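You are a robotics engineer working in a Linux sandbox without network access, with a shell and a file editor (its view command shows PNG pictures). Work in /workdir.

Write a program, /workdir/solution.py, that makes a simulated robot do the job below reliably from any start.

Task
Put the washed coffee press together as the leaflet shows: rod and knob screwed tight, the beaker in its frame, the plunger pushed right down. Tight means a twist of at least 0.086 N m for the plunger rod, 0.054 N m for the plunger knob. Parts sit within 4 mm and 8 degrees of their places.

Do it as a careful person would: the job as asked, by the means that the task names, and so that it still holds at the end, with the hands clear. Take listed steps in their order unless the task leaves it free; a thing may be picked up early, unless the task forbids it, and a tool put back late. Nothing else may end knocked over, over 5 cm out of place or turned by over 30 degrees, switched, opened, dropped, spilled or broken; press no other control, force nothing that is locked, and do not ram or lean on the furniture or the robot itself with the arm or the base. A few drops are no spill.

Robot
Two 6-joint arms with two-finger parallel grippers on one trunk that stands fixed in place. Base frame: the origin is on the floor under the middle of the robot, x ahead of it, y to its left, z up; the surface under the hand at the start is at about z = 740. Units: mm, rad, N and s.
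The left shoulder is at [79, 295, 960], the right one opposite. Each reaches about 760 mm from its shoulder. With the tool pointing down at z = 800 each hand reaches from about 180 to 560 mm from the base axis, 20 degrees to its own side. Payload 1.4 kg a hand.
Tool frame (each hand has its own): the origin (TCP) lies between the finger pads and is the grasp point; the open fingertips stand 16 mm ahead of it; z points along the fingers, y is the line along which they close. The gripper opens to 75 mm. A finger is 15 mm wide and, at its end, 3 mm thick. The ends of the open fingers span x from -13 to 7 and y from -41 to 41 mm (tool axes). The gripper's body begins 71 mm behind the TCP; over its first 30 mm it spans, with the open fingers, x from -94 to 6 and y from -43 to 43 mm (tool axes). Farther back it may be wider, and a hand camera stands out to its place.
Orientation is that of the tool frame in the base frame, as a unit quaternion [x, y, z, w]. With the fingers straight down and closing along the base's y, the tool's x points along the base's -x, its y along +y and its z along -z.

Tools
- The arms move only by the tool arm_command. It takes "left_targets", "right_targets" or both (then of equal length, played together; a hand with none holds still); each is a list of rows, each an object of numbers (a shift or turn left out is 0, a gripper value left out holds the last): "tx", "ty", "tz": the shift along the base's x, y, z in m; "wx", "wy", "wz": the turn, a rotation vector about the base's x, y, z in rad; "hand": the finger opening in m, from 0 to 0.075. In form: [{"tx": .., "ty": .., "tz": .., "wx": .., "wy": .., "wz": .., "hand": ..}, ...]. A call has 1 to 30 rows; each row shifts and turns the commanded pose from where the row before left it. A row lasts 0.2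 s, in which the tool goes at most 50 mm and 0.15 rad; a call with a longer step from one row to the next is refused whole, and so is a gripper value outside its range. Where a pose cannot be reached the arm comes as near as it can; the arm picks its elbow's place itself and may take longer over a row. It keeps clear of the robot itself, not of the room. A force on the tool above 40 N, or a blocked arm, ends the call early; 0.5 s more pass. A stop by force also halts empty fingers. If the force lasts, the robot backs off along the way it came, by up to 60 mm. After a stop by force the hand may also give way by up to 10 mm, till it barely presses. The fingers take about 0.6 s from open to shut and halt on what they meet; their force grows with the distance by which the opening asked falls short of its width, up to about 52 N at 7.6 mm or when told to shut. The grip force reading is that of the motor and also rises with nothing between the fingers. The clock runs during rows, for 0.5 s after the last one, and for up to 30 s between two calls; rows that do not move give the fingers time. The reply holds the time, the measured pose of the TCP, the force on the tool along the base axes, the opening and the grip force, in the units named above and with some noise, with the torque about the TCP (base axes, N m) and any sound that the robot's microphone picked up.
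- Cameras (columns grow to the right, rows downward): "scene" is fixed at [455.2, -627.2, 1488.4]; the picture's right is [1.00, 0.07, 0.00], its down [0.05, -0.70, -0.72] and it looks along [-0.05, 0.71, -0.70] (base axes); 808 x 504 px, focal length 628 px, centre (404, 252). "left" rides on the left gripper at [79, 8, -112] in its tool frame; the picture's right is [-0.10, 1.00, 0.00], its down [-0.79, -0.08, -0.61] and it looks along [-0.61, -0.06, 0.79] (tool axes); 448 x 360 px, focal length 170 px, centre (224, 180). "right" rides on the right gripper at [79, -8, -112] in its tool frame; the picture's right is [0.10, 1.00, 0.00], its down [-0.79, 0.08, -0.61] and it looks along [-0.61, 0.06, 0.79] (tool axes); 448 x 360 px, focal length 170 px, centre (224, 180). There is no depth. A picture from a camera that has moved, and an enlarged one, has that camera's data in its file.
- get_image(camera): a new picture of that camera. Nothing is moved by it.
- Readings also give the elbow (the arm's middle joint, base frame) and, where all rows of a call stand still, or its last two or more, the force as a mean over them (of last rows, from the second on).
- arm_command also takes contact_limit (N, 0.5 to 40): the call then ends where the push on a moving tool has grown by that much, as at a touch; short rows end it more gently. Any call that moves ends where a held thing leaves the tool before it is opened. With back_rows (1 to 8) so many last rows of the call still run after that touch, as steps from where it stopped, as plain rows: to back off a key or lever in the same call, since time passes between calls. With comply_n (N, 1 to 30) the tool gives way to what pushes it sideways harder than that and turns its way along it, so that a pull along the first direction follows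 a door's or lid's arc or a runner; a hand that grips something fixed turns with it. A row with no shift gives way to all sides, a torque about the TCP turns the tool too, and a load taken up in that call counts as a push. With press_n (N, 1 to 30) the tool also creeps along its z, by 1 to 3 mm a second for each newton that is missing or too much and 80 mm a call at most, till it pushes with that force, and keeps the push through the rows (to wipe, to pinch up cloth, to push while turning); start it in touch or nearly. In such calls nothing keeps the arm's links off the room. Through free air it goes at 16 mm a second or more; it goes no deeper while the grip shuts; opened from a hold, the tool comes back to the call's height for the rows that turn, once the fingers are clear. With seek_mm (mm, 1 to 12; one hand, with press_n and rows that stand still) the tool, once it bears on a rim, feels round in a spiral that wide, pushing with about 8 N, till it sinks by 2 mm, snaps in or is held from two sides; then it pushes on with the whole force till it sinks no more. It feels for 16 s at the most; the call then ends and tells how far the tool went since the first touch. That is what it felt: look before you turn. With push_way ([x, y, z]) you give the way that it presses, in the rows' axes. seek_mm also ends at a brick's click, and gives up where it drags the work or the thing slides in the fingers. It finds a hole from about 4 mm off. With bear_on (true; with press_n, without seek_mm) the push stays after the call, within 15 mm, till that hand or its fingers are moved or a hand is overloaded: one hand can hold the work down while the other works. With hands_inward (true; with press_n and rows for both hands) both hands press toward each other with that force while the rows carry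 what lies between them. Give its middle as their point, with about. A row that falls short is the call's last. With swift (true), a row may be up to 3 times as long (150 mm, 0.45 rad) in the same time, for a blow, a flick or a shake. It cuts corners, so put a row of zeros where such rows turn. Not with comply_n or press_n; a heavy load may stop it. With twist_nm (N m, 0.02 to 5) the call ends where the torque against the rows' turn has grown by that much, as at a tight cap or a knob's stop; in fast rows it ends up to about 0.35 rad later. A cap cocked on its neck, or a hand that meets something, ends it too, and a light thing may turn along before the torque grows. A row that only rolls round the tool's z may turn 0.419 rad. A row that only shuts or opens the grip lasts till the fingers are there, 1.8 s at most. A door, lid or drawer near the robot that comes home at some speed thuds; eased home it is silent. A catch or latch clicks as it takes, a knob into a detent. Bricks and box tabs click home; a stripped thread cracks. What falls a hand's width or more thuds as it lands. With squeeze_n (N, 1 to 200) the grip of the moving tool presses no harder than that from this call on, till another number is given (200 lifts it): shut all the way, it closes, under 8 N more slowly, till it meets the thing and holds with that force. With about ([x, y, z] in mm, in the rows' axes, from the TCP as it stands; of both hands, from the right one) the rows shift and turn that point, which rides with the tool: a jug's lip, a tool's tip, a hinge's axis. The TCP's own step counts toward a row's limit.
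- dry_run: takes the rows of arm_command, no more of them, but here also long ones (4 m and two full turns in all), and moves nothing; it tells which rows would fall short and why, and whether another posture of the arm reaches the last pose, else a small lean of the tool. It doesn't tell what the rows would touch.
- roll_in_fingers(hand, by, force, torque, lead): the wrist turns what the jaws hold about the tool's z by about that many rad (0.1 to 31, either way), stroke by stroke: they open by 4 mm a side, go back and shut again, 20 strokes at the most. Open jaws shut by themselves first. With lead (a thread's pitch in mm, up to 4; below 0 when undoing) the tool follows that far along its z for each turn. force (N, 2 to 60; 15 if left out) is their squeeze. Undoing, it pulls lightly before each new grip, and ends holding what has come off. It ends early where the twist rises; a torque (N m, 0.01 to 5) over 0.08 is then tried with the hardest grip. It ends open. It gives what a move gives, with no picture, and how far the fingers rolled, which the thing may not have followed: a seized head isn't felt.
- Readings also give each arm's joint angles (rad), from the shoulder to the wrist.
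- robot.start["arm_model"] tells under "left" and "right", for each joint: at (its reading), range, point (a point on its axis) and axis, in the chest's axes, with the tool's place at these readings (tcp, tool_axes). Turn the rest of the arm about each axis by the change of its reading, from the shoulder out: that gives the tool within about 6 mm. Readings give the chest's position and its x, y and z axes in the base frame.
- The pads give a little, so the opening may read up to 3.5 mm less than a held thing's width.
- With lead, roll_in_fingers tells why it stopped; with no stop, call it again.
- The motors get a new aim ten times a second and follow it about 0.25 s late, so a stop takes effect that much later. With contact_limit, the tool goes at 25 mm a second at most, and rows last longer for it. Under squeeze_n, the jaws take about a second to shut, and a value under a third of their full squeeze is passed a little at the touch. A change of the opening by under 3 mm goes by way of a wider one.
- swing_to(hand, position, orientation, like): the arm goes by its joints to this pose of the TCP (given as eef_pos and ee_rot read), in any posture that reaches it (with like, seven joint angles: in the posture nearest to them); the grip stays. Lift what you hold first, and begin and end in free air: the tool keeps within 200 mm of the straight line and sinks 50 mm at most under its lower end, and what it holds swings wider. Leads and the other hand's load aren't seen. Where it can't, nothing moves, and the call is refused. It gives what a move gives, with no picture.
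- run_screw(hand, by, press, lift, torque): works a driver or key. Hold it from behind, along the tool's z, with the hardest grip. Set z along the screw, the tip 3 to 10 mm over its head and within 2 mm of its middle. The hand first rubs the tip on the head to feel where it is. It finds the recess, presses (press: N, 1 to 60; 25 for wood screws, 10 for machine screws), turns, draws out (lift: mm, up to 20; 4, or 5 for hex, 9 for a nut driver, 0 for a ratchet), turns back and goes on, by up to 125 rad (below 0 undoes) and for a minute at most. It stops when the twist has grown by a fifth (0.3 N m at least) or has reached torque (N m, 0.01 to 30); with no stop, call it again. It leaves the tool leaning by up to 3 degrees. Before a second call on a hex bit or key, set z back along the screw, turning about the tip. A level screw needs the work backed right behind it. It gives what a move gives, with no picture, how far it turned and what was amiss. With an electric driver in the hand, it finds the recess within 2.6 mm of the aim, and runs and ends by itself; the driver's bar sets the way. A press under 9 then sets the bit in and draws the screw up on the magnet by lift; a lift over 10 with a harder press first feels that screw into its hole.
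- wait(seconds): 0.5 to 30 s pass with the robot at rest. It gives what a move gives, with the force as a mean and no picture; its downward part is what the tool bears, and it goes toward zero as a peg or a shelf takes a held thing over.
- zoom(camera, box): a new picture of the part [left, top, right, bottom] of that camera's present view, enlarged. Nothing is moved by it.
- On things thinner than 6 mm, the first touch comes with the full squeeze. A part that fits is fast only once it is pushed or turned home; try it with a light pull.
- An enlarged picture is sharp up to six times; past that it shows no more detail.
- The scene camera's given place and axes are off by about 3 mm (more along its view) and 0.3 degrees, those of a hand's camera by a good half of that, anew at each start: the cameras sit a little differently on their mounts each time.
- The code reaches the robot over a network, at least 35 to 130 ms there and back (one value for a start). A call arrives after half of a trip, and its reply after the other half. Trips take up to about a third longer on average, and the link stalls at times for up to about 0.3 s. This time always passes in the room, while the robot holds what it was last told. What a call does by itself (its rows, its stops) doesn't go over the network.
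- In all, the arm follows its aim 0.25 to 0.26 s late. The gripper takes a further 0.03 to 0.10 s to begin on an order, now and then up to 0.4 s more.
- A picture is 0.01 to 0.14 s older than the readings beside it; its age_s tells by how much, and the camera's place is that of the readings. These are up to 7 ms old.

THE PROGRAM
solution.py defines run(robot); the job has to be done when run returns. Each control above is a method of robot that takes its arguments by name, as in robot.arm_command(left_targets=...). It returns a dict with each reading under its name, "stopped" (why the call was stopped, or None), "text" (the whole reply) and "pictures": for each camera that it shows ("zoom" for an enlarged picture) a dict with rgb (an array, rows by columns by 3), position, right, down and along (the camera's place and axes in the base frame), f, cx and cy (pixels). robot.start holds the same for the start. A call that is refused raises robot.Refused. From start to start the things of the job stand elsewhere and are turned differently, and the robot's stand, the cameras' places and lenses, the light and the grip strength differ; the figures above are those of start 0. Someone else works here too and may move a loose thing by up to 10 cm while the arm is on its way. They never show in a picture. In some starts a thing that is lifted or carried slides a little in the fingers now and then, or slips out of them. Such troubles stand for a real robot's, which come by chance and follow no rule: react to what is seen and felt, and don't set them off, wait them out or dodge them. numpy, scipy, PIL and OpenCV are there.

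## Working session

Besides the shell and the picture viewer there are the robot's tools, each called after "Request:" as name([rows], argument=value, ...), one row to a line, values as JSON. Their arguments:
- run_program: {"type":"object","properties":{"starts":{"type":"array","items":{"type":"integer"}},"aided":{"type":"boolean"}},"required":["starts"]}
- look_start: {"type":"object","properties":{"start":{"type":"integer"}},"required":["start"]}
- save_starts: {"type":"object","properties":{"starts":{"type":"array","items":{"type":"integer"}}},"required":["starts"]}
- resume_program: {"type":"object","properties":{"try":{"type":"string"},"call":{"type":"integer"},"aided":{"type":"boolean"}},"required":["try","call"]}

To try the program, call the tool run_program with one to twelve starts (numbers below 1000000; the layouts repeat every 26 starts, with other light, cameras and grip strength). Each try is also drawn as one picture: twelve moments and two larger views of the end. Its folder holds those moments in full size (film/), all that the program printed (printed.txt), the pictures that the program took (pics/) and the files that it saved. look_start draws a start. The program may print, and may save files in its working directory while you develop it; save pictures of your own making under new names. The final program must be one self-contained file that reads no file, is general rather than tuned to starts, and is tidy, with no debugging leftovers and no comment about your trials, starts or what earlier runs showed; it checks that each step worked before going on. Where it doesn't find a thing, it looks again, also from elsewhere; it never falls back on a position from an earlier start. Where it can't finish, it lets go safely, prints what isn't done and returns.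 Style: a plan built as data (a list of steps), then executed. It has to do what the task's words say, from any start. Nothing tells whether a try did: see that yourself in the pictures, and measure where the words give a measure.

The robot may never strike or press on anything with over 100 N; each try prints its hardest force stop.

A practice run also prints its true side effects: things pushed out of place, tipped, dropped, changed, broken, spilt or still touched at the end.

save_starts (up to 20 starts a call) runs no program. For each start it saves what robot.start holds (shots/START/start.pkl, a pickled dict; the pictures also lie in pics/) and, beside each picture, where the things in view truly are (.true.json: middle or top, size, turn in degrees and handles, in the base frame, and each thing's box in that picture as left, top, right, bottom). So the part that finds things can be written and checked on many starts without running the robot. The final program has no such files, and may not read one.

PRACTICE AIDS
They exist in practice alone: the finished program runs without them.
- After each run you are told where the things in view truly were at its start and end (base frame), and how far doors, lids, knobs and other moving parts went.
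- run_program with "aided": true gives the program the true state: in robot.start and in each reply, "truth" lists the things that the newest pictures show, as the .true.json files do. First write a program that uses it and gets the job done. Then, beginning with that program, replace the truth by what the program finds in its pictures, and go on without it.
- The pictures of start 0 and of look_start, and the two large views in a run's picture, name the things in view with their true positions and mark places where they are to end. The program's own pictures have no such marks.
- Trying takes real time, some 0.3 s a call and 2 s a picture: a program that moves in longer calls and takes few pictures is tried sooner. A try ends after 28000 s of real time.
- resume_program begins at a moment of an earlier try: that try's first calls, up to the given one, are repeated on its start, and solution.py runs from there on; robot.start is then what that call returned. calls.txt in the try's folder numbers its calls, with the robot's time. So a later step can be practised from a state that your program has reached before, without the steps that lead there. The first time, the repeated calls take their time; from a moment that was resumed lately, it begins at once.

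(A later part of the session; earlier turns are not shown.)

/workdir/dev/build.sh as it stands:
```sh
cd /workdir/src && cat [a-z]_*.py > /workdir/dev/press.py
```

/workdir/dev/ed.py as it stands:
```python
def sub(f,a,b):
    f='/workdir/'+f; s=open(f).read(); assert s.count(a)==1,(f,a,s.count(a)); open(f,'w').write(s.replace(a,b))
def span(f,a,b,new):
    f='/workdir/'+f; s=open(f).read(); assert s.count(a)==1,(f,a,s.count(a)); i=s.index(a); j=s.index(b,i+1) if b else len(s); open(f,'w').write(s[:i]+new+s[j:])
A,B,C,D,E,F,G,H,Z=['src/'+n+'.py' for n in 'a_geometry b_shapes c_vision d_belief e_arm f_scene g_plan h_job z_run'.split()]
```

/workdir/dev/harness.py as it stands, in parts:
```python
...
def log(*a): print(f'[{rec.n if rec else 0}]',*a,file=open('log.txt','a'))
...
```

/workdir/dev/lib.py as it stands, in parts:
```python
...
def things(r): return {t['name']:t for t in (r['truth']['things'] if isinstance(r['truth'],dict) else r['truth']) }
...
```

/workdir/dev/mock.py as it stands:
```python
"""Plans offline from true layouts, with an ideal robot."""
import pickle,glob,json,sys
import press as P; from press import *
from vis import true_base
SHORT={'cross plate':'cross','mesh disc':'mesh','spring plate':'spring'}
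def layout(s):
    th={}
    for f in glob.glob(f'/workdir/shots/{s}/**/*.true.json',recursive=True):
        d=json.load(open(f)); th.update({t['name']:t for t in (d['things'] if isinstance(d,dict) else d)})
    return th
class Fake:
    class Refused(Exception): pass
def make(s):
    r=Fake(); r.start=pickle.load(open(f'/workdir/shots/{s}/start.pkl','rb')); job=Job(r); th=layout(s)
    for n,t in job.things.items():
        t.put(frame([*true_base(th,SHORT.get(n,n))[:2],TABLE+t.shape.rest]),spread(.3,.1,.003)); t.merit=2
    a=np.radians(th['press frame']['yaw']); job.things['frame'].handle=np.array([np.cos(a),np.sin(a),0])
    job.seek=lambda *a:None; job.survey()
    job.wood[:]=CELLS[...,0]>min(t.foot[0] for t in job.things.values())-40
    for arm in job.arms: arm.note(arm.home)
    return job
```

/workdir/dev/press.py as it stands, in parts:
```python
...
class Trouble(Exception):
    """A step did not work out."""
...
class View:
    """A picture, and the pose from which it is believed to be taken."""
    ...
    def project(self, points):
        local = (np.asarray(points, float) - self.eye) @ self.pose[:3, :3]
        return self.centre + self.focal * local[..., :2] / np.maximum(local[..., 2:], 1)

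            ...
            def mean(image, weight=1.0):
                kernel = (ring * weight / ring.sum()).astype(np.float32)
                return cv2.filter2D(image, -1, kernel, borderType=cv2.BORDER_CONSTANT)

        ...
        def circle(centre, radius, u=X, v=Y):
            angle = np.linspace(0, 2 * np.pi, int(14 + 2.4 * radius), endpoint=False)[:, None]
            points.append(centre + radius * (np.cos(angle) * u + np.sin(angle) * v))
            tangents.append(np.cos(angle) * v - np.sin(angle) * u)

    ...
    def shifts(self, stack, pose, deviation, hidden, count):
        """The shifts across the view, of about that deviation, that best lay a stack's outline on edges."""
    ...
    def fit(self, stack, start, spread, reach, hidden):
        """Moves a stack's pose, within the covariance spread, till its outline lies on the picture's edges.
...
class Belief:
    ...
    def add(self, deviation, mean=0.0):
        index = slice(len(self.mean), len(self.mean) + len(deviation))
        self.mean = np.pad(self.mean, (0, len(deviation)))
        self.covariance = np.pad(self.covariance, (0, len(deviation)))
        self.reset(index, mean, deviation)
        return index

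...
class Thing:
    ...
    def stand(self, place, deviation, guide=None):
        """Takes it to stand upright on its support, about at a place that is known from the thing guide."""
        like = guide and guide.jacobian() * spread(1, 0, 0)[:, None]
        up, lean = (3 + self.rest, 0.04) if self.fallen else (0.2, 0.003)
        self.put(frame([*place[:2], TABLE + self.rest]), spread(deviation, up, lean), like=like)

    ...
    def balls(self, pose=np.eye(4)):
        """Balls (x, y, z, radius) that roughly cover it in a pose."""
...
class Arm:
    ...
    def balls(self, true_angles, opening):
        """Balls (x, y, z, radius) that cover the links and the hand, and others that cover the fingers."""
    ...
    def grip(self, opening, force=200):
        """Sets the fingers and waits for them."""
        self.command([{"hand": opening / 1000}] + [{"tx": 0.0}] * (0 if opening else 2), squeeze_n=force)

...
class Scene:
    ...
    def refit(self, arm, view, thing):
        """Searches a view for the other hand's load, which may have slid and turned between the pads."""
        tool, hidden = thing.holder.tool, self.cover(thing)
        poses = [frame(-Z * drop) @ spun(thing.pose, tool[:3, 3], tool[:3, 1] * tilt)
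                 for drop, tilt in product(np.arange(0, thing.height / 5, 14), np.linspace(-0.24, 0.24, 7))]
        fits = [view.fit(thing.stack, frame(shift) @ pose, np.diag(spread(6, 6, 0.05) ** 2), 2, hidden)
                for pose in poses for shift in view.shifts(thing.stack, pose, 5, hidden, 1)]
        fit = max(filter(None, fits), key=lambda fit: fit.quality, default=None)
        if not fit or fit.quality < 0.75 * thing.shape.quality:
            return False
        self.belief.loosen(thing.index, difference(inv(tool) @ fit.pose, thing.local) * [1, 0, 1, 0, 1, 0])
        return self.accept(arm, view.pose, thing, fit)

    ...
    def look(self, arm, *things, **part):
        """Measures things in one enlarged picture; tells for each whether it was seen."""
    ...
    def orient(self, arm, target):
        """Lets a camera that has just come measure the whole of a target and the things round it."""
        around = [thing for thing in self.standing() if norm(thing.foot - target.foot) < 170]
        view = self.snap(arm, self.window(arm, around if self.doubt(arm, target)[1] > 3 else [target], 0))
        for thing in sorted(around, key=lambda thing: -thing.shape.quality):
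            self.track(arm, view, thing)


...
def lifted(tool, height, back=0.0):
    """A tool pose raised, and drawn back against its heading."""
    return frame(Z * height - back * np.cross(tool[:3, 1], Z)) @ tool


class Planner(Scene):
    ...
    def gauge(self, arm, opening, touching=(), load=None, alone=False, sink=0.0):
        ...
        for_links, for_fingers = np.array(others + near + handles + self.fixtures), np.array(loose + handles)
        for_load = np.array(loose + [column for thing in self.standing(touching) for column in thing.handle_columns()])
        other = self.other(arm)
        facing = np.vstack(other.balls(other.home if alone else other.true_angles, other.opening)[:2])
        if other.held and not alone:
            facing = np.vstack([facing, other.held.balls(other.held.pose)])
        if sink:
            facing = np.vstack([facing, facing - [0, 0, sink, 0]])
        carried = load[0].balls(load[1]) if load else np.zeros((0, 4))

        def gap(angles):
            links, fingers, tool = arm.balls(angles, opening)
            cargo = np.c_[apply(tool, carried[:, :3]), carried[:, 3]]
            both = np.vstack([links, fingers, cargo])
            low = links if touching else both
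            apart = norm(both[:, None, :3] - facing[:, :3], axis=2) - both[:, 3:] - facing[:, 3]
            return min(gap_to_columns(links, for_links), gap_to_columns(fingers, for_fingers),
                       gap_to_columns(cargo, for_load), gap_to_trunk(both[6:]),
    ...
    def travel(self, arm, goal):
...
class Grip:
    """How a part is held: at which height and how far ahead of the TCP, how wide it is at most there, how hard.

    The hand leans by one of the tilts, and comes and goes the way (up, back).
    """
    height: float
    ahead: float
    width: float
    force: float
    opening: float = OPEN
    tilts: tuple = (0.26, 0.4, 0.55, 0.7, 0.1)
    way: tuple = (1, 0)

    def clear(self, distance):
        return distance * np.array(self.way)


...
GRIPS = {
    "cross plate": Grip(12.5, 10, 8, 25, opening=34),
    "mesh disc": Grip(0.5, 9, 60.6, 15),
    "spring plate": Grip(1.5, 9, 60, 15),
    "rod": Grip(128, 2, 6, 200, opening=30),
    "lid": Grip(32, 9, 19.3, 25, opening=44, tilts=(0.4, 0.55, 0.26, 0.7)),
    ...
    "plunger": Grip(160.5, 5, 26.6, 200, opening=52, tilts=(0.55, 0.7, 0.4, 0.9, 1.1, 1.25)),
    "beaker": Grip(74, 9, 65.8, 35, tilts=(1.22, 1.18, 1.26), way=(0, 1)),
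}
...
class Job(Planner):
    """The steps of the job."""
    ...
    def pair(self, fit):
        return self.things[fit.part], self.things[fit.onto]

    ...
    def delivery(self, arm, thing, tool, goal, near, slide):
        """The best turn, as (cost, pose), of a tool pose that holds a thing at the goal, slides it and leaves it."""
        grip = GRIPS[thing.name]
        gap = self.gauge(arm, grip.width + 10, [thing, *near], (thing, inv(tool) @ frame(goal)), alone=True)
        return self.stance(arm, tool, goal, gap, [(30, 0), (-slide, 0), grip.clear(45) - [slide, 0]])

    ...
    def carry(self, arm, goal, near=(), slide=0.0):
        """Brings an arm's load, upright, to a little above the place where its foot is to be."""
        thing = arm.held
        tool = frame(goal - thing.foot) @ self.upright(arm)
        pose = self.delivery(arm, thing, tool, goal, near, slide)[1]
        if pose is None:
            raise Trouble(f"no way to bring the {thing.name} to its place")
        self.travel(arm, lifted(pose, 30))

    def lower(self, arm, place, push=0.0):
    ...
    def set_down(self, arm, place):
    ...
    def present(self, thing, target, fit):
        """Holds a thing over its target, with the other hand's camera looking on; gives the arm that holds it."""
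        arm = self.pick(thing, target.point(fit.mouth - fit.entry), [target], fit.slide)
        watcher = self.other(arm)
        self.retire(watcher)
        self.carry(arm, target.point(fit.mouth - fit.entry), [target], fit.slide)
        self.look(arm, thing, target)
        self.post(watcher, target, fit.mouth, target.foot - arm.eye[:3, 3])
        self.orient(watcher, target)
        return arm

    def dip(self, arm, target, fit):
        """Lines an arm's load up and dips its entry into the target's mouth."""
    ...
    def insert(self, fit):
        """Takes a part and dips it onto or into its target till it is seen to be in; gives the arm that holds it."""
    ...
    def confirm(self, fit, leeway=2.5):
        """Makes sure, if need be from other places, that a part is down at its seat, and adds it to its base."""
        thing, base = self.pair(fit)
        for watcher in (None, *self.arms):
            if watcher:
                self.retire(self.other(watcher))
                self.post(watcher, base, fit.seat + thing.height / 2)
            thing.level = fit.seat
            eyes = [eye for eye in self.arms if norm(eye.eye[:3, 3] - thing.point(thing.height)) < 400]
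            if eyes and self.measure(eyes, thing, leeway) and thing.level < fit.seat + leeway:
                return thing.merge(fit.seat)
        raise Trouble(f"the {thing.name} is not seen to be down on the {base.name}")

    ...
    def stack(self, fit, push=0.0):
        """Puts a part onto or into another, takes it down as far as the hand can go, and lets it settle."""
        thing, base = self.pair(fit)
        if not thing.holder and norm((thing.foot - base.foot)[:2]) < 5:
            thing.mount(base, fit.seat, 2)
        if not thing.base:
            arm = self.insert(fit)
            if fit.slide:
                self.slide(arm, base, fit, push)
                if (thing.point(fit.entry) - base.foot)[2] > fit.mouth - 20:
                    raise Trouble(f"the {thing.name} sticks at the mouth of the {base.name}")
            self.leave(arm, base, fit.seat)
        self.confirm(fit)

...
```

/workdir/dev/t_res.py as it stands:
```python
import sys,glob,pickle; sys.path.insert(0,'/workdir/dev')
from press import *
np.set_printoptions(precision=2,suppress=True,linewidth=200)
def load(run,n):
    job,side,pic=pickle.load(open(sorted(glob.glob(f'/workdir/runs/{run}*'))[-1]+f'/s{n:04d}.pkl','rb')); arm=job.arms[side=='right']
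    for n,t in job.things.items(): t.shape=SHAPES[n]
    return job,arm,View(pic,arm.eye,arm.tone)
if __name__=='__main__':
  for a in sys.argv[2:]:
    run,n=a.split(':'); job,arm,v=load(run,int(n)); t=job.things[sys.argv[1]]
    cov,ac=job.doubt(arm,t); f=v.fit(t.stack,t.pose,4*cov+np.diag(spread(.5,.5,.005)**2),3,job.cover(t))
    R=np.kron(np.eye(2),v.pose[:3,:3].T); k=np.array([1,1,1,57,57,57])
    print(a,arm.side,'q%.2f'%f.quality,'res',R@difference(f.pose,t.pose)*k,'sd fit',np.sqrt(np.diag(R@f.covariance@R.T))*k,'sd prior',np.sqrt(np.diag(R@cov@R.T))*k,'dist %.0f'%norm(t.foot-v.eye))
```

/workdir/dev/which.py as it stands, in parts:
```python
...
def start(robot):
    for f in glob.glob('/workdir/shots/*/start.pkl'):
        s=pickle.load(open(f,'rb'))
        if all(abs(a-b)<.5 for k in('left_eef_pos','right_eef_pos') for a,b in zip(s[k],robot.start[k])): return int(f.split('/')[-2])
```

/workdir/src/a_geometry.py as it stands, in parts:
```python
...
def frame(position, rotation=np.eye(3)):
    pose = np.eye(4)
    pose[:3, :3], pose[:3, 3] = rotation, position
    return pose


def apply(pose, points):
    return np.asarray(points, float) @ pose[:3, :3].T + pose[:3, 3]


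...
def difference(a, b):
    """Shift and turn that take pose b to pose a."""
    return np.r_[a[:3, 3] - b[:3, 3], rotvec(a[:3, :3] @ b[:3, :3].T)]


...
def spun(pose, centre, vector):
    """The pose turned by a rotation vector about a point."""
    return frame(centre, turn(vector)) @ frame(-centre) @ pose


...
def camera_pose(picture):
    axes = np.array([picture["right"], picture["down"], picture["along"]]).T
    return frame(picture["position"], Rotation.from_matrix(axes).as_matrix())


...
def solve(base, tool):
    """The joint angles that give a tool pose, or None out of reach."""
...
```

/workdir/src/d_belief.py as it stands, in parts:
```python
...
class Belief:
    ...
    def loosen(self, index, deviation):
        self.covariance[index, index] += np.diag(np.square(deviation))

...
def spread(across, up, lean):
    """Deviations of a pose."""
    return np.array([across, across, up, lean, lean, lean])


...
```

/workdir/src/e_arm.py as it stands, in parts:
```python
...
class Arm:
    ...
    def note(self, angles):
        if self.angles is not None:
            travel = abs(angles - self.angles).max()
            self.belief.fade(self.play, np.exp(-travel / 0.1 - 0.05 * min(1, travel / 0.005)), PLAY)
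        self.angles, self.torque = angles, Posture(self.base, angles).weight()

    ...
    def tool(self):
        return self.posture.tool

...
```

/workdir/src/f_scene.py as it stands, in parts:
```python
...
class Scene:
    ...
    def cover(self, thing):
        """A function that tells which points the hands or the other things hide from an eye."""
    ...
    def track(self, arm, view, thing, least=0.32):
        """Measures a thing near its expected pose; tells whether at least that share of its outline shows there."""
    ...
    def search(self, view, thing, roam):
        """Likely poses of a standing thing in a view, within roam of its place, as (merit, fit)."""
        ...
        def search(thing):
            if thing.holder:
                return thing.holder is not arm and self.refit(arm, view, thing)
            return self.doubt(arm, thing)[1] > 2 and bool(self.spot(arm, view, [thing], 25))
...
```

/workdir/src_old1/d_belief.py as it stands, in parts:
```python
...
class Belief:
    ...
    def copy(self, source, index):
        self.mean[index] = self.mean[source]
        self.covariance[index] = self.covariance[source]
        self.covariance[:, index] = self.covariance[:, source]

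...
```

```bash
cd /workdir/dev; cat > t_slid.py <<'E'
from t_res import *
import json
def pic(n):
    d=json.load(open(f'/workdir/runs/038_start86/pics/{n}_zoom.json')); d['rgb']=cv2.imread(f'/workdir/runs/038_start86/pics/{n}_zoom.png')[...,::-1].copy(); return d
ims=[]
for n in (617,624,622):
    job,arm,v=load('040_start86',509); t=job.things['beaker']; job.things['frame'].known=False
    v=View(pic(n),arm.eye,arm.tone); tool=arm.tool; hid=job.cover(t); res=[]
    for drop,tilt in product(np.arange(0,50,10),np.linspace(-.4,.4,11)):
        p=frame(-Z*drop)@spun(t.pose,tool[:3,3],tool[:3,1]*tilt)
        for s in v.shifts(t.stack,p,5,hid,1):
            f=v.fit(t.stack,frame(s)@p,np.diag(spread(6,6,.05)**2),2,hid)
            if f: res.append((f.quality,drop,tilt,difference(inv(tool)@f.pose,t.local),apply(inv(f.pose),tool[:3,3]),f))
    res.sort(key=lambda r:-r[0])
    print(n,'tcp in beaker (plan)',apply(inv(t.pose),tool[:3,3]))
    for r in res[:6]: print('  q%.2f drop %d tilt %.2f'%r[:3],r[3],r[4])
    im=v.rgb.copy()
    for u,w in zip(v.project(res[0][5].points),res[0][5].weights): cv2.circle(im,tuple(np.round(u).astype(int).tolist()),1,(0,255,0) if w>.4 else (255,0,0),-1)
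    ims.append(im)
cv2.imwrite('/workdir/tmp/a.png',np.hstack(ims)[...,::-1])
E
python3 t_slid.py
```

```text
617 tcp in beaker (plan) [-5.25  6.7  78.13]
  q0.47 drop 10 tilt 0.08 [18.98 -1.9  -5.21  0.01  0.19 -0.02] [-8.63 11.29 92.66]
  q0.46 drop 30 tilt 0.24 [24.64 -0.41 -9.07  0.01  0.18 -0.  ] [-5.65  6.3  97.47]
  q0.45 drop 20 tilt 0.08 [22.5  -0.55 -8.3   0.02  0.19 -0.  ] [-7.15  8.08 95.43]
  q0.45 drop 20 tilt 0.16 [22.65 -0.36 -9.05 -0.    0.2  -0.  ] [-6.72  8.7  95.32]
  q0.45 drop 20 tilt 0.24 [22.63 -0.46 -8.82  0.    0.2  -0.01] [-7.05  8.37 95.37]
  q0.45 drop 0 tilt 0.08 [ -2.08  -0.49 -12.47   0.     0.07  -0.01] [-1.72  2.17 71.4 ]
624 tcp in beaker (plan) [-5.25  6.7  78.13]
  q0.46 drop 10 tilt 0.08 [18.91 -1.95 -4.9   0.01  0.19 -0.02] [-8.63 11.4  92.68]
  q0.45 drop 0 tilt 0.08 [ -1.32  -0.44 -12.09   0.     0.07  -0.01] [-1.74  2.3  72.24]
  q0.45 drop 0 tilt 0.16 [16.86 -1.76 -7.11  0.    0.22 -0.02] [-8.95 12.02 89.85]
  q0.44 drop 20 tilt 0.16 [22.5  -0.59 -8.11  0.01  0.19 -0.01] [-7.08  8.22 95.48]
  q0.44 drop 20 tilt 0.08 [22.51 -0.55 -8.15  0.01  0.19 -0.01] [-6.91  8.28 95.48]
  q0.44 drop 10 tilt 0.24 [ 19.8   -0.46 -10.29   0.     0.23  -0.01] [-7.8   9.64 92.02]
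622 tcp in beaker (plan) [-5.25  6.7  78.13]
  q0.48 drop 30 tilt 0.24 [33.98 -0.63 -4.83 -0.    0.25  0.  ] [-10.54  15.09 106.45]
  q0.47 drop 40 tilt 0.00 [36.43 -4.74 10.64 -0.    0.14  0.01] [ -8.23  19.27 114.12]
  q0.46 drop 30 tilt 0.16 [28.82 -0.29 -5.81 -0.02  0.19  0.02] [ -4.95  10.71 102.13]
  q0.45 drop 20 tilt 0.16 [21.89 -0.37 -9.15 -0.01  0.18 -0.  ] [-5.05  6.76 94.82]
  q0.44 drop 40 tilt 0.24 [45.27 -0.46 -2.66 -0.    0.25  0.01] [-10.27  14.88 118.07]
  q0.44 drop 10 tilt 0.16 [26.37 -2.1  -2.55  0.01  0.2  -0.02] [ -9.95  12.28 100.36]
```

View /workdir/tmp/a.png

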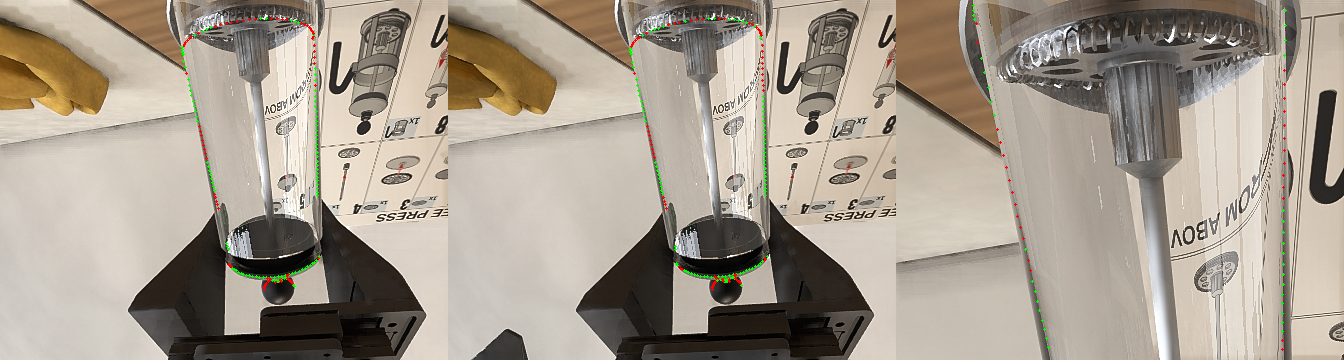

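```bash
cd /workdir/dev; cat > t_slid2.py <<'E'
from t_res import *
import json
def pic(n):
    d=json.load(open(f'/workdir/runs/038_start86/pics/{n}_zoom.json')); d['rgb']=cv2.imread(f'/workdir/runs/038_start86/pics/{n}_zoom.png')[...,::-1].copy(); return d
def state(n):
    job,arm,v=load('040_start86',512)
    for a,k in zip(job.arms,(624,623)): a.note(solve(a.base,camera_pose(pic(k))@inv(a.lens)))
    fr=job.things['frame']; job.belief.loosen(fr.index,spread(8,0,0))
    print('frame',job.track(arm,View(pic(620),arm.eye,arm.tone),fr),fr.foot,job.things['beaker'].foot)
    return job,arm,View(pic(n),arm.eye,arm.tone)
if __name__=='__main__':
  ims=[]
  for n in (621,623):
    job,arm,v=state(n); t=job.things['beaker']; tool=t.holder.tool; hid=job.cover(t); res=[]
    for drop,tilt in product(np.arange(0,50,14),np.linspace(-.24,.24,7)):
        p=frame(-Z*drop)@spun(t.pose,tool[:3,3],tool[:3,1]*tilt)
        for s in v.shifts(t.stack,p,5,hid,1):
            f=v.fit(t.stack,frame(s)@p,np.diag(spread(6,6,.05)**2),2,hid)
            if f: res.append((f.quality,drop,tilt,len(f.points),difference(inv(tool)@f.pose,t.local),apply(inv(f.pose),tool[:3,3]),f))
    res.sort(key=lambda r:-r[0])
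    print(n,'tcp in beaker (plan)',apply(inv(t.pose),tool[:3,3]))
    for r in res[:6]: print('  q%.2f drop %d tilt %.2f n%d'%r[:4],r[4],r[5])
    im=cv2.resize(v.rgb,None,fx=1.5,fy=1.5)
    for u,w in zip(v.project(res[0][6].points),res[0][6].weights): cv2.circle(im,tuple(np.round(u*1.5).astype(int).tolist()),1,(0,255,0) if w>.4 else (255,0,0),-1)
    ims.append(im)
  cv2.imwrite('/workdir/tmp/a.png',np.hstack(ims)[...,::-1])
E
python3 t_slid2.py
```

```text
frame False [617.32 -90.05 739.8 ] [618.9  -90.3  838.98]
621 tcp in beaker (plan) [-8.73 11.37 76.43]
  q0.49 drop 42 tilt 0.00 n92 [45.48  5.74  3.5  -0.03  0.03  0.03] [ -4.54   4.34 120.56]
  q0.42 drop 42 tilt 0.08 n92 [46.69  6.33  3.8  -0.    0.06  0.  ] [-10.51   3.72 121.47]
  q0.42 drop 28 tilt 0.08 n93 [36.69  7.36  1.04 -0.    0.07 -0.  ] [-12.79   4.08 110.92]
  q0.41 drop 14 tilt 0.00 n99 [24.72  4.23 -2.84 -0.01  0.02  0.02] [-5.1   3.07 98.84]
  q0.38 drop 28 tilt 0.00 n95 [34.4   2.34  1.46 -0.   -0.01  0.01] [ -3.42   2.21 109.46]
  q0.36 drop 14 tilt 0.08 n99 [25.46  3.6  -3.19  0.01  0.05 -0.02] [-9.42  2.71 99.07]
frame False [617.32 -90.05 739.8 ] [618.9  -90.3  838.98]
623 tcp in beaker (plan) [-8.73 11.37 76.43]
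  q0.41 drop 28 tilt 0.08 n263 [35.65  6.52  1.86  0.    0.11 -0.01] [-16.46   8.08 109.48]
  q0.36 drop 42 tilt 0.08 n254 [35.1   5.52  2.84 -0.04  0.07  0.06] [ -7.06  12.01 109.92]
  q0.36 drop 28 tilt 0.16 n262 [36.52 -0.42 -3.05 -0.03  0.14 -0.06] [-12.15   9.13 108.91]
  q0.33 drop 28 tilt 0.00 n261 [31.37 -0.84 16.38  0.01  0.01 -0.02] [-13.96  14.7  111.32]
  q0.33 drop 42 tilt 0.16 n262 [36.77  1.5  -3.19  0.    0.13 -0.01] [-10.42   9.12 109.29]
  q0.32 drop 14 tilt 0.00 n250 [14.55  2.51 -6.43  0.    0.03 -0.  ] [-5.86  3.15 87.94]
```

View /workdir/tmp/a.png

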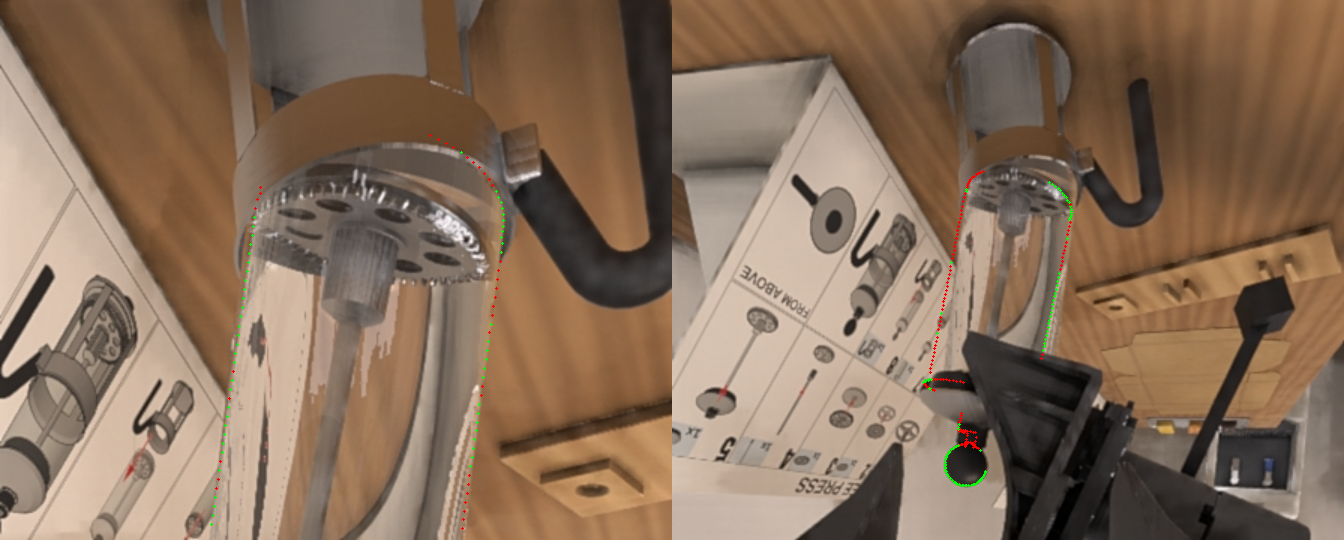

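```bash
cd /workdir; python3 - <<'E'
import glob,re,cv2,numpy as np
ims=[]
for run in sorted(glob.glob('runs/0[34][50]_start*'))[-9:]:
    L=open(run+'/log.txt').read()
    if 'STEP 10' not in L: continue
    L=L[L.index('STEP 10'):]
    m=re.search(r'grip [lr] 0 -> 6.*?travel.*?\n\[(\d+)\].*?travel.*?\n\[(\d+)\]',L,re.S)
    n=int(m[1]); k=int(m[2])
    ims.append(np.vstack([cv2.resize(cv2.imread(f'{run}/v{i:04d}.jpg'),(280,225),interpolation=cv2.INTER_AREA) for i in (n,k,k+1)]))
cv2.imwrite('tmp/a.png',np.hstack(ims[:5]))
E
```

```text
(no output)
```

View /workdir/tmp/a.png

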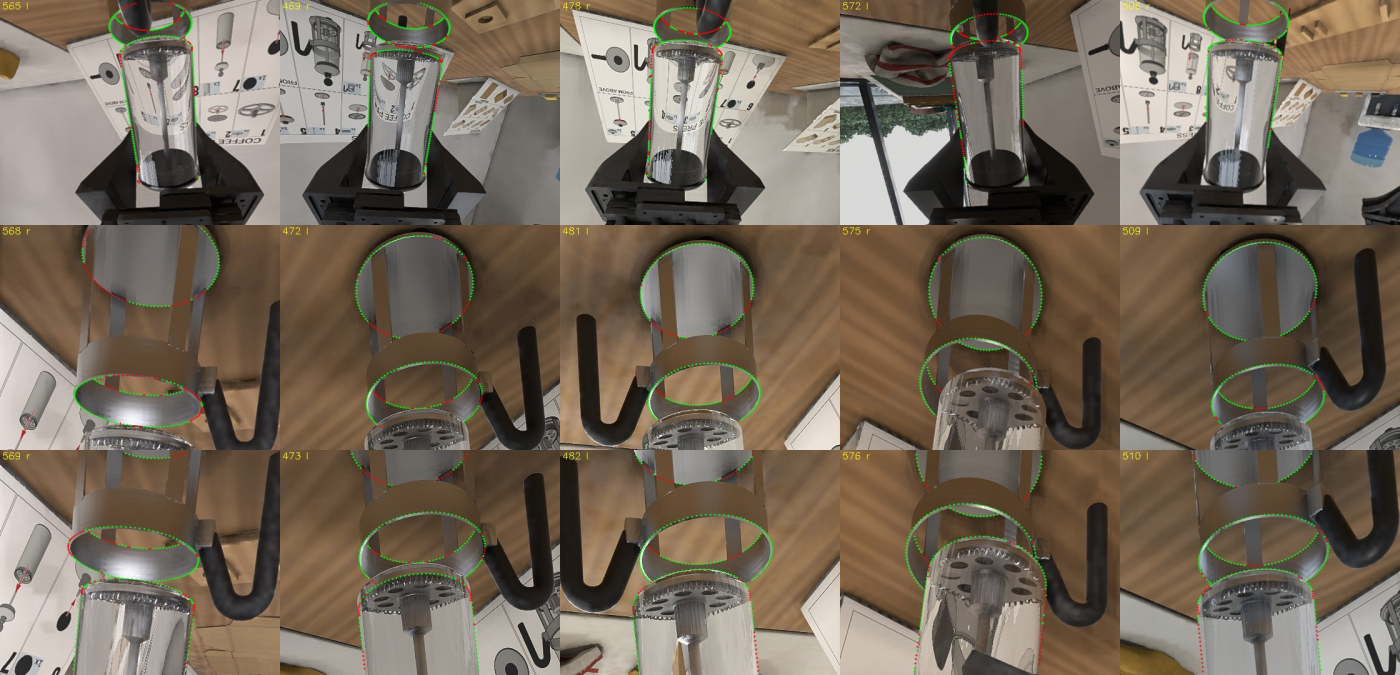

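```bash
cd /workdir/dev; python3 - <<'E'
from ed import *
sub(H,'''    The hand leans by one of the tilts, and comes and goes the way (up, back).
''','''    The hand leans by one of the tilts, and comes and goes the way (up, back). The part can slide down between the
    fingers by slack and still be held.
''')
sub(H,'''    way: tuple = (1, 0)
''','''    way: tuple = (1, 0)
    slack: float = 0.0
''')
sub(H,"tilts=(1.22, 1.18, 1.26), way=(0, 1))","tilts=(1.22, 1.18, 1.26), way=(0, 1), slack=40)")
sub(H,"[(30, 0), (-slide, 0), grip.clear(45) - [slide, 0]]","[(30 + grip.slack, 0), (-slide, 0), grip.clear(45) - [slide, 0]]")
sub(H,"        self.travel(arm, lifted(pose, 30))\n","        self.travel(arm, lifted(pose, 30 + GRIPS[thing.name].slack))\n")
sub(H,'''        self.orient(watcher, target)
        return arm''','''        self.orient(watcher, target)
        if GRIPS[thing.name].slack:
            self.look(watcher, thing)
        return arm''')
sub(H,'''        thing, base = self.pair(fit)
        if not thing.holder and norm(''','''        thing, base = self.pair(fit)
        if thing.holder and GRIPS[thing.name].slack:
            with suppress(Trouble):
                self.set_down(thing.holder, thing.origin)
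        if not thing.holder and norm(''')
sub(H,'''        """Puts a part onto or into another, takes it down as far as the hand can go, and lets it settle."""''',
'''        """Puts a part onto or into another, takes it down as far as the hand can go, and lets it settle.

        A part that is still in the hand after a mishap, and may have slid far, is first put back to be gripped anew.
        """''')
sub(G,'''        carried = load[0].balls(load[1]) if load else np.zeros((0, 4))
''','''        carried = np.zeros((0, 4))
        if load:
            thing, pose = load
            carried = np.vstack([thing.balls(pose @ frame(-Z * drop)) for drop in {0, GRIPS[thing.name].slack}])
''')
sub(F,"np.arange(0, thing.height / 5, 14)","np.arange(0, thing.height / 4, 14)")
sub(F,"fit.quality < 0.75 * thing.shape.quality:","fit.quality < (0.62 if thing.name == \"beaker\" else 0.75) * thing.shape.quality:")
E
sh build.sh; cat > inject.py <<'E'
"""Deliberate faults, to exercise the recoveries."""
from harness import *
import press as P
from press import *
once=set()
def first(k):
    if k in once: return False
    once.add(k); log('INJECT',k); return True
def slid(mm):
    f=Job.close_on
    def g(s,arm,t,pose):
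        if t.name=='beaker' and first('slide'):
            f(s,arm,t,lifted(pose,mm))
            if t.holder: s.belief.mean[t.index][:3]+=arm.tool[:3,:3].T@(Z*mm)
        else: f(s,arm,t,pose)
    Job.close_on=g
def not_hanging(name):
    f=Job.hangs
    def g(s,arm,base,level):
        p=base.foot
        if arm.held.name==name and first('hangs'): base.stand(p,6); return False
        return f(s,arm,base,level)
    Job.hangs=g
def lost(name):
    f=Job.align
    def g(s,arm,*a,**k):
        r=f(s,arm,*a,**k)
        if arm.held.name==name and first('lost'+name): raise Trouble('injected')
        return r
    Job.align=g
E
cat > ../solution.py <<'E'
import sys; sys.path.insert(0,'/workdir/dev')
import harness as H, hooks, inject as I
def run(robot):
    k=int(robot.start['left_eef_pos'][0]*10)%2
    I.slid(32)
    if k: I.not_hanging('rod')
    else: I.lost('beaker')
    H.run(robot)
E
cd ..; python3 dev/sim.py '[0]'
```

```text
0/0 9s cr:l0.26 [462, 413] me:r0.26 sp:r0.40 ro:l0.26 sw3.0 li:r0.55 kn:r0.26 sw3.0 pl:r1.25 be:r1.22
1/0 13s cr:r0.26 [405, 411] me:l0.26 sp:l0.40 ro:l0.55 sw3.0 li:r0.55 kn:r0.26 sw3.0 pl:r0.55 be:r1.22
2/0 14s cr:r0.26 [509, 318] me:r0.26 sp:r0.40 ro:l0.55 sw3.0 li:r0.55 kn:r0.26 sw3.0 pl:r0.55 be:r1.18
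3/0 10s [415, 425] me:l0.26 sp:l0.55 ro:l0.40 sw3.0 li:l0.55 kn:r0.26 sw3.0 pl:r0.70 be:r1.18
4/0 12s [443, 415] me:l0.26 sp:l0.55 ro:l0.26 sw3.0 li:l0.55 kn:r0.26 sw3.0 pl:r0.55 be:r1.22
5/0 16s cr:r0.26 [438, 360] me:l0.26 sp:l0.40 ro:l0.40 sw3.0 li:r0.55 kn:r0.26 sw3.0 pl:r0.55 be:l1.22
6/0 14s cr:r0.26 [462, 413] me:l0.26 sp:l0.55 ro:l0.40 sw3.0 li:r0.55 kn:r0.26 sw3.0 pl:r0.55 be:l1.22
7/0 13s cr:l0.55 [385, 469] me:l0.26 sp:l0.40 ro:l0.40 sw3.0 li:r0.55 kn:l0.26 sw3.0 pl:r0.55 be:r1.18
8/0 11s cr:l0.26 [496, 500] me:l0.26 sp:l0.40 ro:l0.55 sw3.0 li:l0.70 kn:l0.40 sw2.7 pl:r0.55 be:l1.18
9/0 12s cr:r0.26 [531, 469] me:r0.26 sp:r0.40 ro:l0.55 sw3.0 li:r0.55 kn:r0.26 sw3.0 pl:r0.55 be:l1.18
10/0 11s cr:l0.26 [458, 463] me:l0.26 sp:l0.40 ro:l0.70 sw3.0 li:r0.55 kn:r0.26 sw3.0 pl:r0.70 be:r1.22
11/0 13s cr:r0.26 [389, 452] me:l0.26 sp:l0.40 ro:l0.26 sw3.0 li:r0.55 kn:r0.26 sw3.0 pl:r0.55 be:l1.18
12/0 13s cr:l0.26 [439, 423] me:l0.26 sp:l0.40 ro:l0.40 sw3.0 li:l0.55 kn:r0.26 sw3.0 pl:r0.90 be:r1.18
13 of 13
```

Request:
run_program(starts=[105,109,111,115])

```text
start 105: the program ran to its end; ended at 1155 s after 633 calls; force stops 0; side effects: none; picture: runs/041_start105/film.png
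truly, at the start (base frame, mm): cross plate middle [303.0, 5.0, 749.0], turned 61.0 degrees; mesh disc middle [422.0, 92.0, 759.0], turned -83.0 degrees; spring plate middle [516.0, 103.0, 760.0], turned -83.0 degrees; press lid middle [408.0, -59.0, 759.0], turned -107.0 degrees; glass beaker middle [474.0, -204.0, 799.0], turned 8.0 degrees; press frame middle [516.0, -47.0, 793.0], turned 87.0 degrees; plunger rod middle [596.0, 112.0, 822.0], turned -173.0 degrees; plunger knob middle [331.0, -159.0, 752.0], turned -51.0 degrees; pizza box right lid wing middle [376.0, 487.0, 741.0], turned to 0.0 degrees (shut 90.0, open 0.0); pizza box right back ear middle [368.0, 610.0, 741.0], turned to 0.0 degrees (shut 90.0, open 0.0); pizza box lid middle [485.0, 491.0, 741.0], turned to 0.0 degrees (shut 90.0, open 0.0); pizza box lid flap middle [485.0, 377.0, 741.0], turned to 0.0 degrees (shut 90.0, open 0.0); pizza box back wall middle [485.0, 609.0, 741.0], turned to -0.0 degrees (shut 90.0, open 0.0); tea towel middle [436.0, -407.0, 757.0]; pizza box right side middle [367.0, 731.0, 741.0], turned to 0.0 degrees (shut 90.0, open 0.0); drying board middle [501.0, 101.0, 749.0], turned -83.0 degrees
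truly, at the end (base frame, mm): cross plate middle [500.0, -74.0, 758.0], turned -107.0 degrees; mesh disc middle [500.0, -73.0, 752.0], turned 97.0 degrees; spring plate middle [500.0, -73.0, 754.0], turned 63.0 degrees; press lid middle [500.0, -74.0, 871.0], turned -82.0 degrees; glass beaker middle [500.0, -73.0, 805.0], turned 68.0 degrees; press frame middle [510.0, -52.0, 793.0], turned 64.0 degrees; plunger rod middle [500.0, -74.0, 830.0], turned -15.0 degrees; plunger knob middle [500.0, -74.0, 909.0], turned -35.0 degrees; tea towel middle [436.0, -407.0, 757.0]; pizza box lid flap middle [485.0, 377.0, 741.0], turned to 0.0 degrees (shut 90.0, open 0.0); pizza box right lid wing middle [376.0, 487.0, 741.0], turned to 0.0 degrees (shut 90.0, open 0.0); pizza box lid middle [485.0, 491.0, 741.0], turned to 0.0 degrees (shut 90.0, open 0.0); drying board middle [501.0, 101.0, 749.0], turned -83.0 degrees; pizza box right back ear middle [368.0, 610.0, 741.0], turned to 0.0 degrees (shut 90.0, open 0.0)
truly, parts that move: pizza box right lid wing turns from 90 (shut) to 0 (open) degrees: 0 at the start, 0 to 0 on the way, 0 at the end; pizza box right back ear turns from 90 (shut) to 0 (open) degrees: 0 at the start, 0 to 0 on the way, 0 at the end; pizza box lid turns from 90 (shut) to 0 (open) degrees: 0 at the start, 0 to 0 on the way, 0 at the end; pizza box lid flap turns from 90 (shut) to 0 (open) degrees: 0 at the start, 0 to 0 on the way, 0 at the end; pizza box back wall turns from 90 (shut) to 0 (open) degrees: -0 at the start, -0 to -0 on the way, -0 at the end; pizza box right side turns from 90 (shut) to 0 (open) degrees: 0 at the start, 0 to 0 on the way, 0 at the end; pizza box left lid wing turns from 90 (shut) to 0 (open) degrees: 0 at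 the start, 0 to 0 on the way, 0 at the end

start 109: the program ran to its end; ended at 1267 s after 645 calls; force stops 0; side effects: press beaker is still touched; press lid is still touched; picture: runs/041_start109/film.png
truly, at the start (base frame, mm): cross plate middle [378.0, -125.0, 749.0], turned -112.0 degrees; mesh disc middle [351.0, 108.0, 759.0], turned -97.0 degrees; spring plate middle [445.0, 96.0, 760.0], turned -97.0 degrees; press lid middle [550.0, -265.0, 759.0], turned -90.0 degrees; glass beaker middle [425.0, -286.0, 799.0], turned -107.0 degrees; press frame middle [501.0, -120.0, 793.0], turned -109.0 degrees; plunger rod middle [525.0, 85.0, 822.0], turned 173.0 degrees; plunger knob middle [282.0, -234.0, 752.0], turned -18.0 degrees; drying board middle [431.0, 97.0, 749.0], turned -97.0 degrees; pizza box lid flap middle [435.0, 277.0, 741.0], turned to 0.0 degrees (shut 90.0, open 0.0); tea towel middle [386.0, -507.0, 757.0]; pizza box right lid wing middle [326.0, 387.0, 741.0], turned to 0.0 degrees (shut 90.0, open 0.0)
truly, at the end (base frame, mm): cross plate middle [265.0, 285.0, 991.0], turned 72.0 degrees; mesh disc middle [260.0, 284.0, 987.0], turned 48.0 degrees; spring plate middle [262.0, 284.0, 988.0], turned 31.0 degrees; press lid middle [344.0, 282.0, 1073.0], turned -25.0 degrees; glass beaker middle [296.0, 283.0, 1026.0], turned -56.0 degrees; press frame middle [419.0, -145.0, 767.0], turned -49.0 degrees; plunger rod middle [315.0, 283.0, 1043.0], turned -64.0 degrees; plunger knob middle [370.0, 282.0, 1099.0], turned -31.0 degrees; pizza box right lid wing middle [326.0, 387.0, 741.0], turned to 0.0 degrees (shut 90.0, open 0.0); pizza box lid flap middle [435.0, 277.0, 741.0], turned to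 0.0 degrees (shut 90.0, open 0.0); pizza box lid middle [435.0, 391.0, 741.0], turned to 0.0 degrees (shut 90.0, open 0.0); tea towel middle [386.0, -507.0, 757.0]; drying board middle [430.0, 98.0, 749.0], turned -97.0 degrees; pizza box right back ear middle [317.0, 510.0, 741.0], turned to 0.0 degrees (shut 90.0, open 0.0); pizza box left lid wing middle [544.0, 387.0, 741.0], turned to 0.0 degrees (shut 90.0, open 0.0); pizza box back wall middle [435.0, 509.0, 741.0], turned to -0.0 degrees (shut 90.0, open 0.0)
truly, parts that move: pizza box lid flap turns from 90 (shut) to 0 (open) degrees: 0 at the start, 0 to 0 on the way, 0 at the end; pizza box right lid wing turns from 90 (shut) to 0 (open) degrees: 0 at the start, 0 to 0 on the way, 0 at the end; pizza box lid turns from 90 (shut) to 0 (open) degrees: 0 at the start, 0 to 0 on the way, 0 at the end; pizza box left lid wing turns from 90 (shut) to 0 (open) degrees: 0 at the start, 0 to 0 on the way, 0 at the end; pizza box right back ear turns from 90 (shut) to 0 (open) degrees: 0 at the start, 0 to 0 on the way, 0 at the end; pizza box back wall turns from 90 (shut) to 0 (open) degrees: -0 at the start, -0 to -0 on the way, -0 at the end; pizza box right side turns from 90 (shut) to 0 (open) degrees: 0 at the start, 0 to 0 on the way, 0 at the end; pizza box left back ear turns from 90 (shut) to 0 (open) degrees: 0 at the start, 0 to 0 on the way, 0 at the end
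[642] step 10 something is in the way of the left arm

start 111: the program ran to its end; ended at 1165 s after 634 calls; force stops 0; side effects: none; picture: runs/041_start111/film.png
truly, at the start (base frame, mm): cross plate middle [533.0, 59.0, 749.0], turned 79.0 degrees; mesh disc middle [411.0, 187.0, 759.0], turned -72.0 degrees; spring plate middle [501.0, 217.0, 760.0], turned -72.0 degrees; press lid middle [339.0, -18.0, 759.0], turned -12.0 degrees; glass beaker middle [486.0, -180.0, 799.0], turned -85.0 degrees; press frame middle [526.0, -37.0, 793.0], turned -173.0 degrees; plunger rod middle [576.0, 242.0, 822.0], turned -162.0 degrees; plunger knob middle [328.0, -106.0, 752.0], turned 116.0 degrees; pizza box right lid wing middle [376.0, 487.0, 741.0], turned to 0.0 degrees (shut 90.0, open 0.0); pizza box right back ear middle [368.0, 610.0, 741.0], turned to 0.0 degrees (shut 90.0, open 0.0); pizza box lid middle [485.0, 491.0, 741.0], turned to 0.0 degrees (shut 90.0, open 0.0); pizza box lid flap middle [485.0, 377.0, 741.0], turned to 0.0 degrees (shut 90.0, open 0.0); pizza box back wall middle [485.0, 609.0, 741.0], turned to -0.0 degrees (shut 90.0, open 0.0); pizza box right side middle [367.0, 731.0, 741.0], turned to 0.0 degrees (shut 90.0, open 0.0); pizza box middle [485.0, 731.0, 741.0], turned 180.0 degrees; pizza box left lid wing middle [594.0, 487.0, 741.0], turned to 0.0 degrees (shut 90.0, open 0.0)
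truly, at the end (base frame, mm): cross plate middle [538.0, -44.0, 758.0], turned 23.0 degrees; mesh disc middle [538.0, -43.0, 752.0], turned 145.0 degrees; spring plate middle [538.0, -43.0, 754.0], turned 156.0 degrees; press lid middle [538.0, -43.0, 871.0], turned -62.0 degrees; glass beaker middle [538.0, -44.0, 805.0], turned -62.0 degrees; press frame middle [517.0, -42.0, 793.0], turned 176.0 degrees; plunger rod middle [538.0, -44.0, 830.0], turned 75.0 degrees; plunger knob middle [538.0, -44.0, 909.0], turned 69.0 degrees; tea towel middle [436.0, -407.0, 757.0]; pizza box right lid wing middle [376.0, 487.0, 741.0], turned to 0.0 degrees (shut 90.0, open 0.0); pizza box lid flap middle [485.0, 377.0, 741.0], turned to 0.0 degrees (shut 90.0, open 0.0); drying board middle [486.0, 212.0, 749.0], turned -71.0 degrees; pizza box lid middle [485.0, 491.0, 741.0], turned to 0.0 degrees (shut 90.0, open 0.0); pizza box right back ear middle [368.0, 610.0, 741.0], turned to 0.0 degrees (shut 90.0, open 0.0)
truly, parts that move: pizza box right lid wing turns from 90 (shut) to 0 (open) degrees: 0 at the start, 0 to 0 on the way, 0 at the end; pizza box right back ear turns from 90 (shut) to 0 (open) degrees: 0 at the start, 0 to 0 on the way, 0 at the end; pizza box lid turns from 90 (shut) to 0 (open) degrees: 0 at the start, 0 to 0 on the way, 0 at the end; pizza box lid flap turns from 90 (shut) to 0 (open) degrees: 0 at the start, 0 to 0 on the way, 0 at the end; pizza box back wall turns from 90 (shut) to 0 (open) degrees: -0 at the start, -0 to -0 on the way, -0 at the end; pizza box right side turns from 90 (shut) to 0 (open) degrees: 0 at the start, 0 to 0 on the way, 0 at the end; pizza box left lid wing turns from 90 (shut) to 0 (open) degrees: 0 at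 the start, 0 to 0 on the way, 0 at the end; pizza box left back ear turns from 90 (shut) to 0 (open) degrees: 0 at the start, 0 to 0 on the way, 0 at the end

start 115: the program ran to its end; ended at 1180 s after 627 calls; force stops 0; side effects: none; picture: runs/041_start115/film.png
truly, at the start (base frame, mm): cross plate middle [402.0, 51.0, 749.0], turned -89.0 degrees; mesh disc middle [321.0, 215.0, 759.0], turned -107.0 degrees; spring plate middle [411.0, 188.0, 760.0], turned -107.0 degrees; press lid middle [364.0, -47.0, 759.0], turned 75.0 degrees; glass beaker middle [521.0, -210.0, 799.0], turned -159.0 degrees; press frame middle [525.0, -49.0, 793.0], turned 145.0 degrees; plunger rod middle [488.0, 164.0, 822.0], turned 163.0 degrees; plunger knob middle [419.0, -154.0, 752.0], turned 74.0 degrees; tea towel middle [386.0, -407.0, 757.0]; drying board middle [397.0, 192.0, 749.0], turned -107.0 degrees; pizza box lid flap middle [435.0, 377.0, 741.0], turned to 0.0 degrees (shut 90.0, open 0.0); pizza box right lid wing middle [326.0, 487.0, 741.0], turned to 0.0 degrees (shut 90.0, open 0.0); yellow napkin middle [627.0, -411.0, 755.0]; pizza box lid middle [435.0, 491.0, 741.0], turned to 0.0 degrees (shut 90.0, open 0.0)
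truly, at the end (base frame, mm): cross plate middle [537.0, -56.0, 758.0], turned 57.0 degrees; mesh disc middle [537.0, -56.0, 752.0], turned 10.0 degrees; spring plate middle [536.0, -57.0, 754.0], turned -8.0 degrees; press lid middle [536.0, -56.0, 871.0], turned 47.0 degrees; glass beaker middle [537.0, -57.0, 805.0], turned -166.0 degrees; press frame middle [520.0, -43.0, 793.0], turned 139.0 degrees; plunger rod middle [537.0, -56.0, 830.0], turned -82.0 degrees; plunger knob middle [537.0, -56.0, 909.0], turned 42.0 degrees; tea towel middle [386.0, -407.0, 757.0]; drying board middle [397.0, 192.0, 749.0], turned -107.0 degrees; pizza box lid flap middle [435.0, 377.0, 741.0], turned to 0.0 degrees (shut 90.0, open 0.0); pizza box right lid wing middle [326.0, 487.0, 741.0], turned to 0.0 degrees (shut 90.0, open 0.0); pizza box lid middle [435.0, 491.0, 741.0], turned to 0.0 degrees (shut 90.0, open 0.0); pizza box left lid wing middle [544.0, 487.0, 741.0], turned to 0.0 degrees (shut 90.0, open 0.0)
truly, parts that move: pizza box lid flap turns from 90 (shut) to 0 (open) degrees: 0 at the start, 0 to 0 on the way, 0 at the end; pizza box right lid wing turns from 90 (shut) to 0 (open) degrees: 0 at the start, 0 to 0 on the way, 0 at the end; pizza box lid turns from 90 (shut) to 0 (open) degrees: 0 at the start, 0 to 0 on the way, 0 at the end; pizza box left lid wing turns from 90 (shut) to 0 (open) degrees: 0 at the start, 0 to 0 on the way, 0 at the end; pizza box back wall turns from 90 (shut) to 0 (open) degrees: -0 at the start, -0 to -0 on the way, -0 at the end; pizza box right back ear turns from 90 (shut) to 0 (open) degrees: 0 at the start, 0 to 0 on the way, 0 at the end
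```

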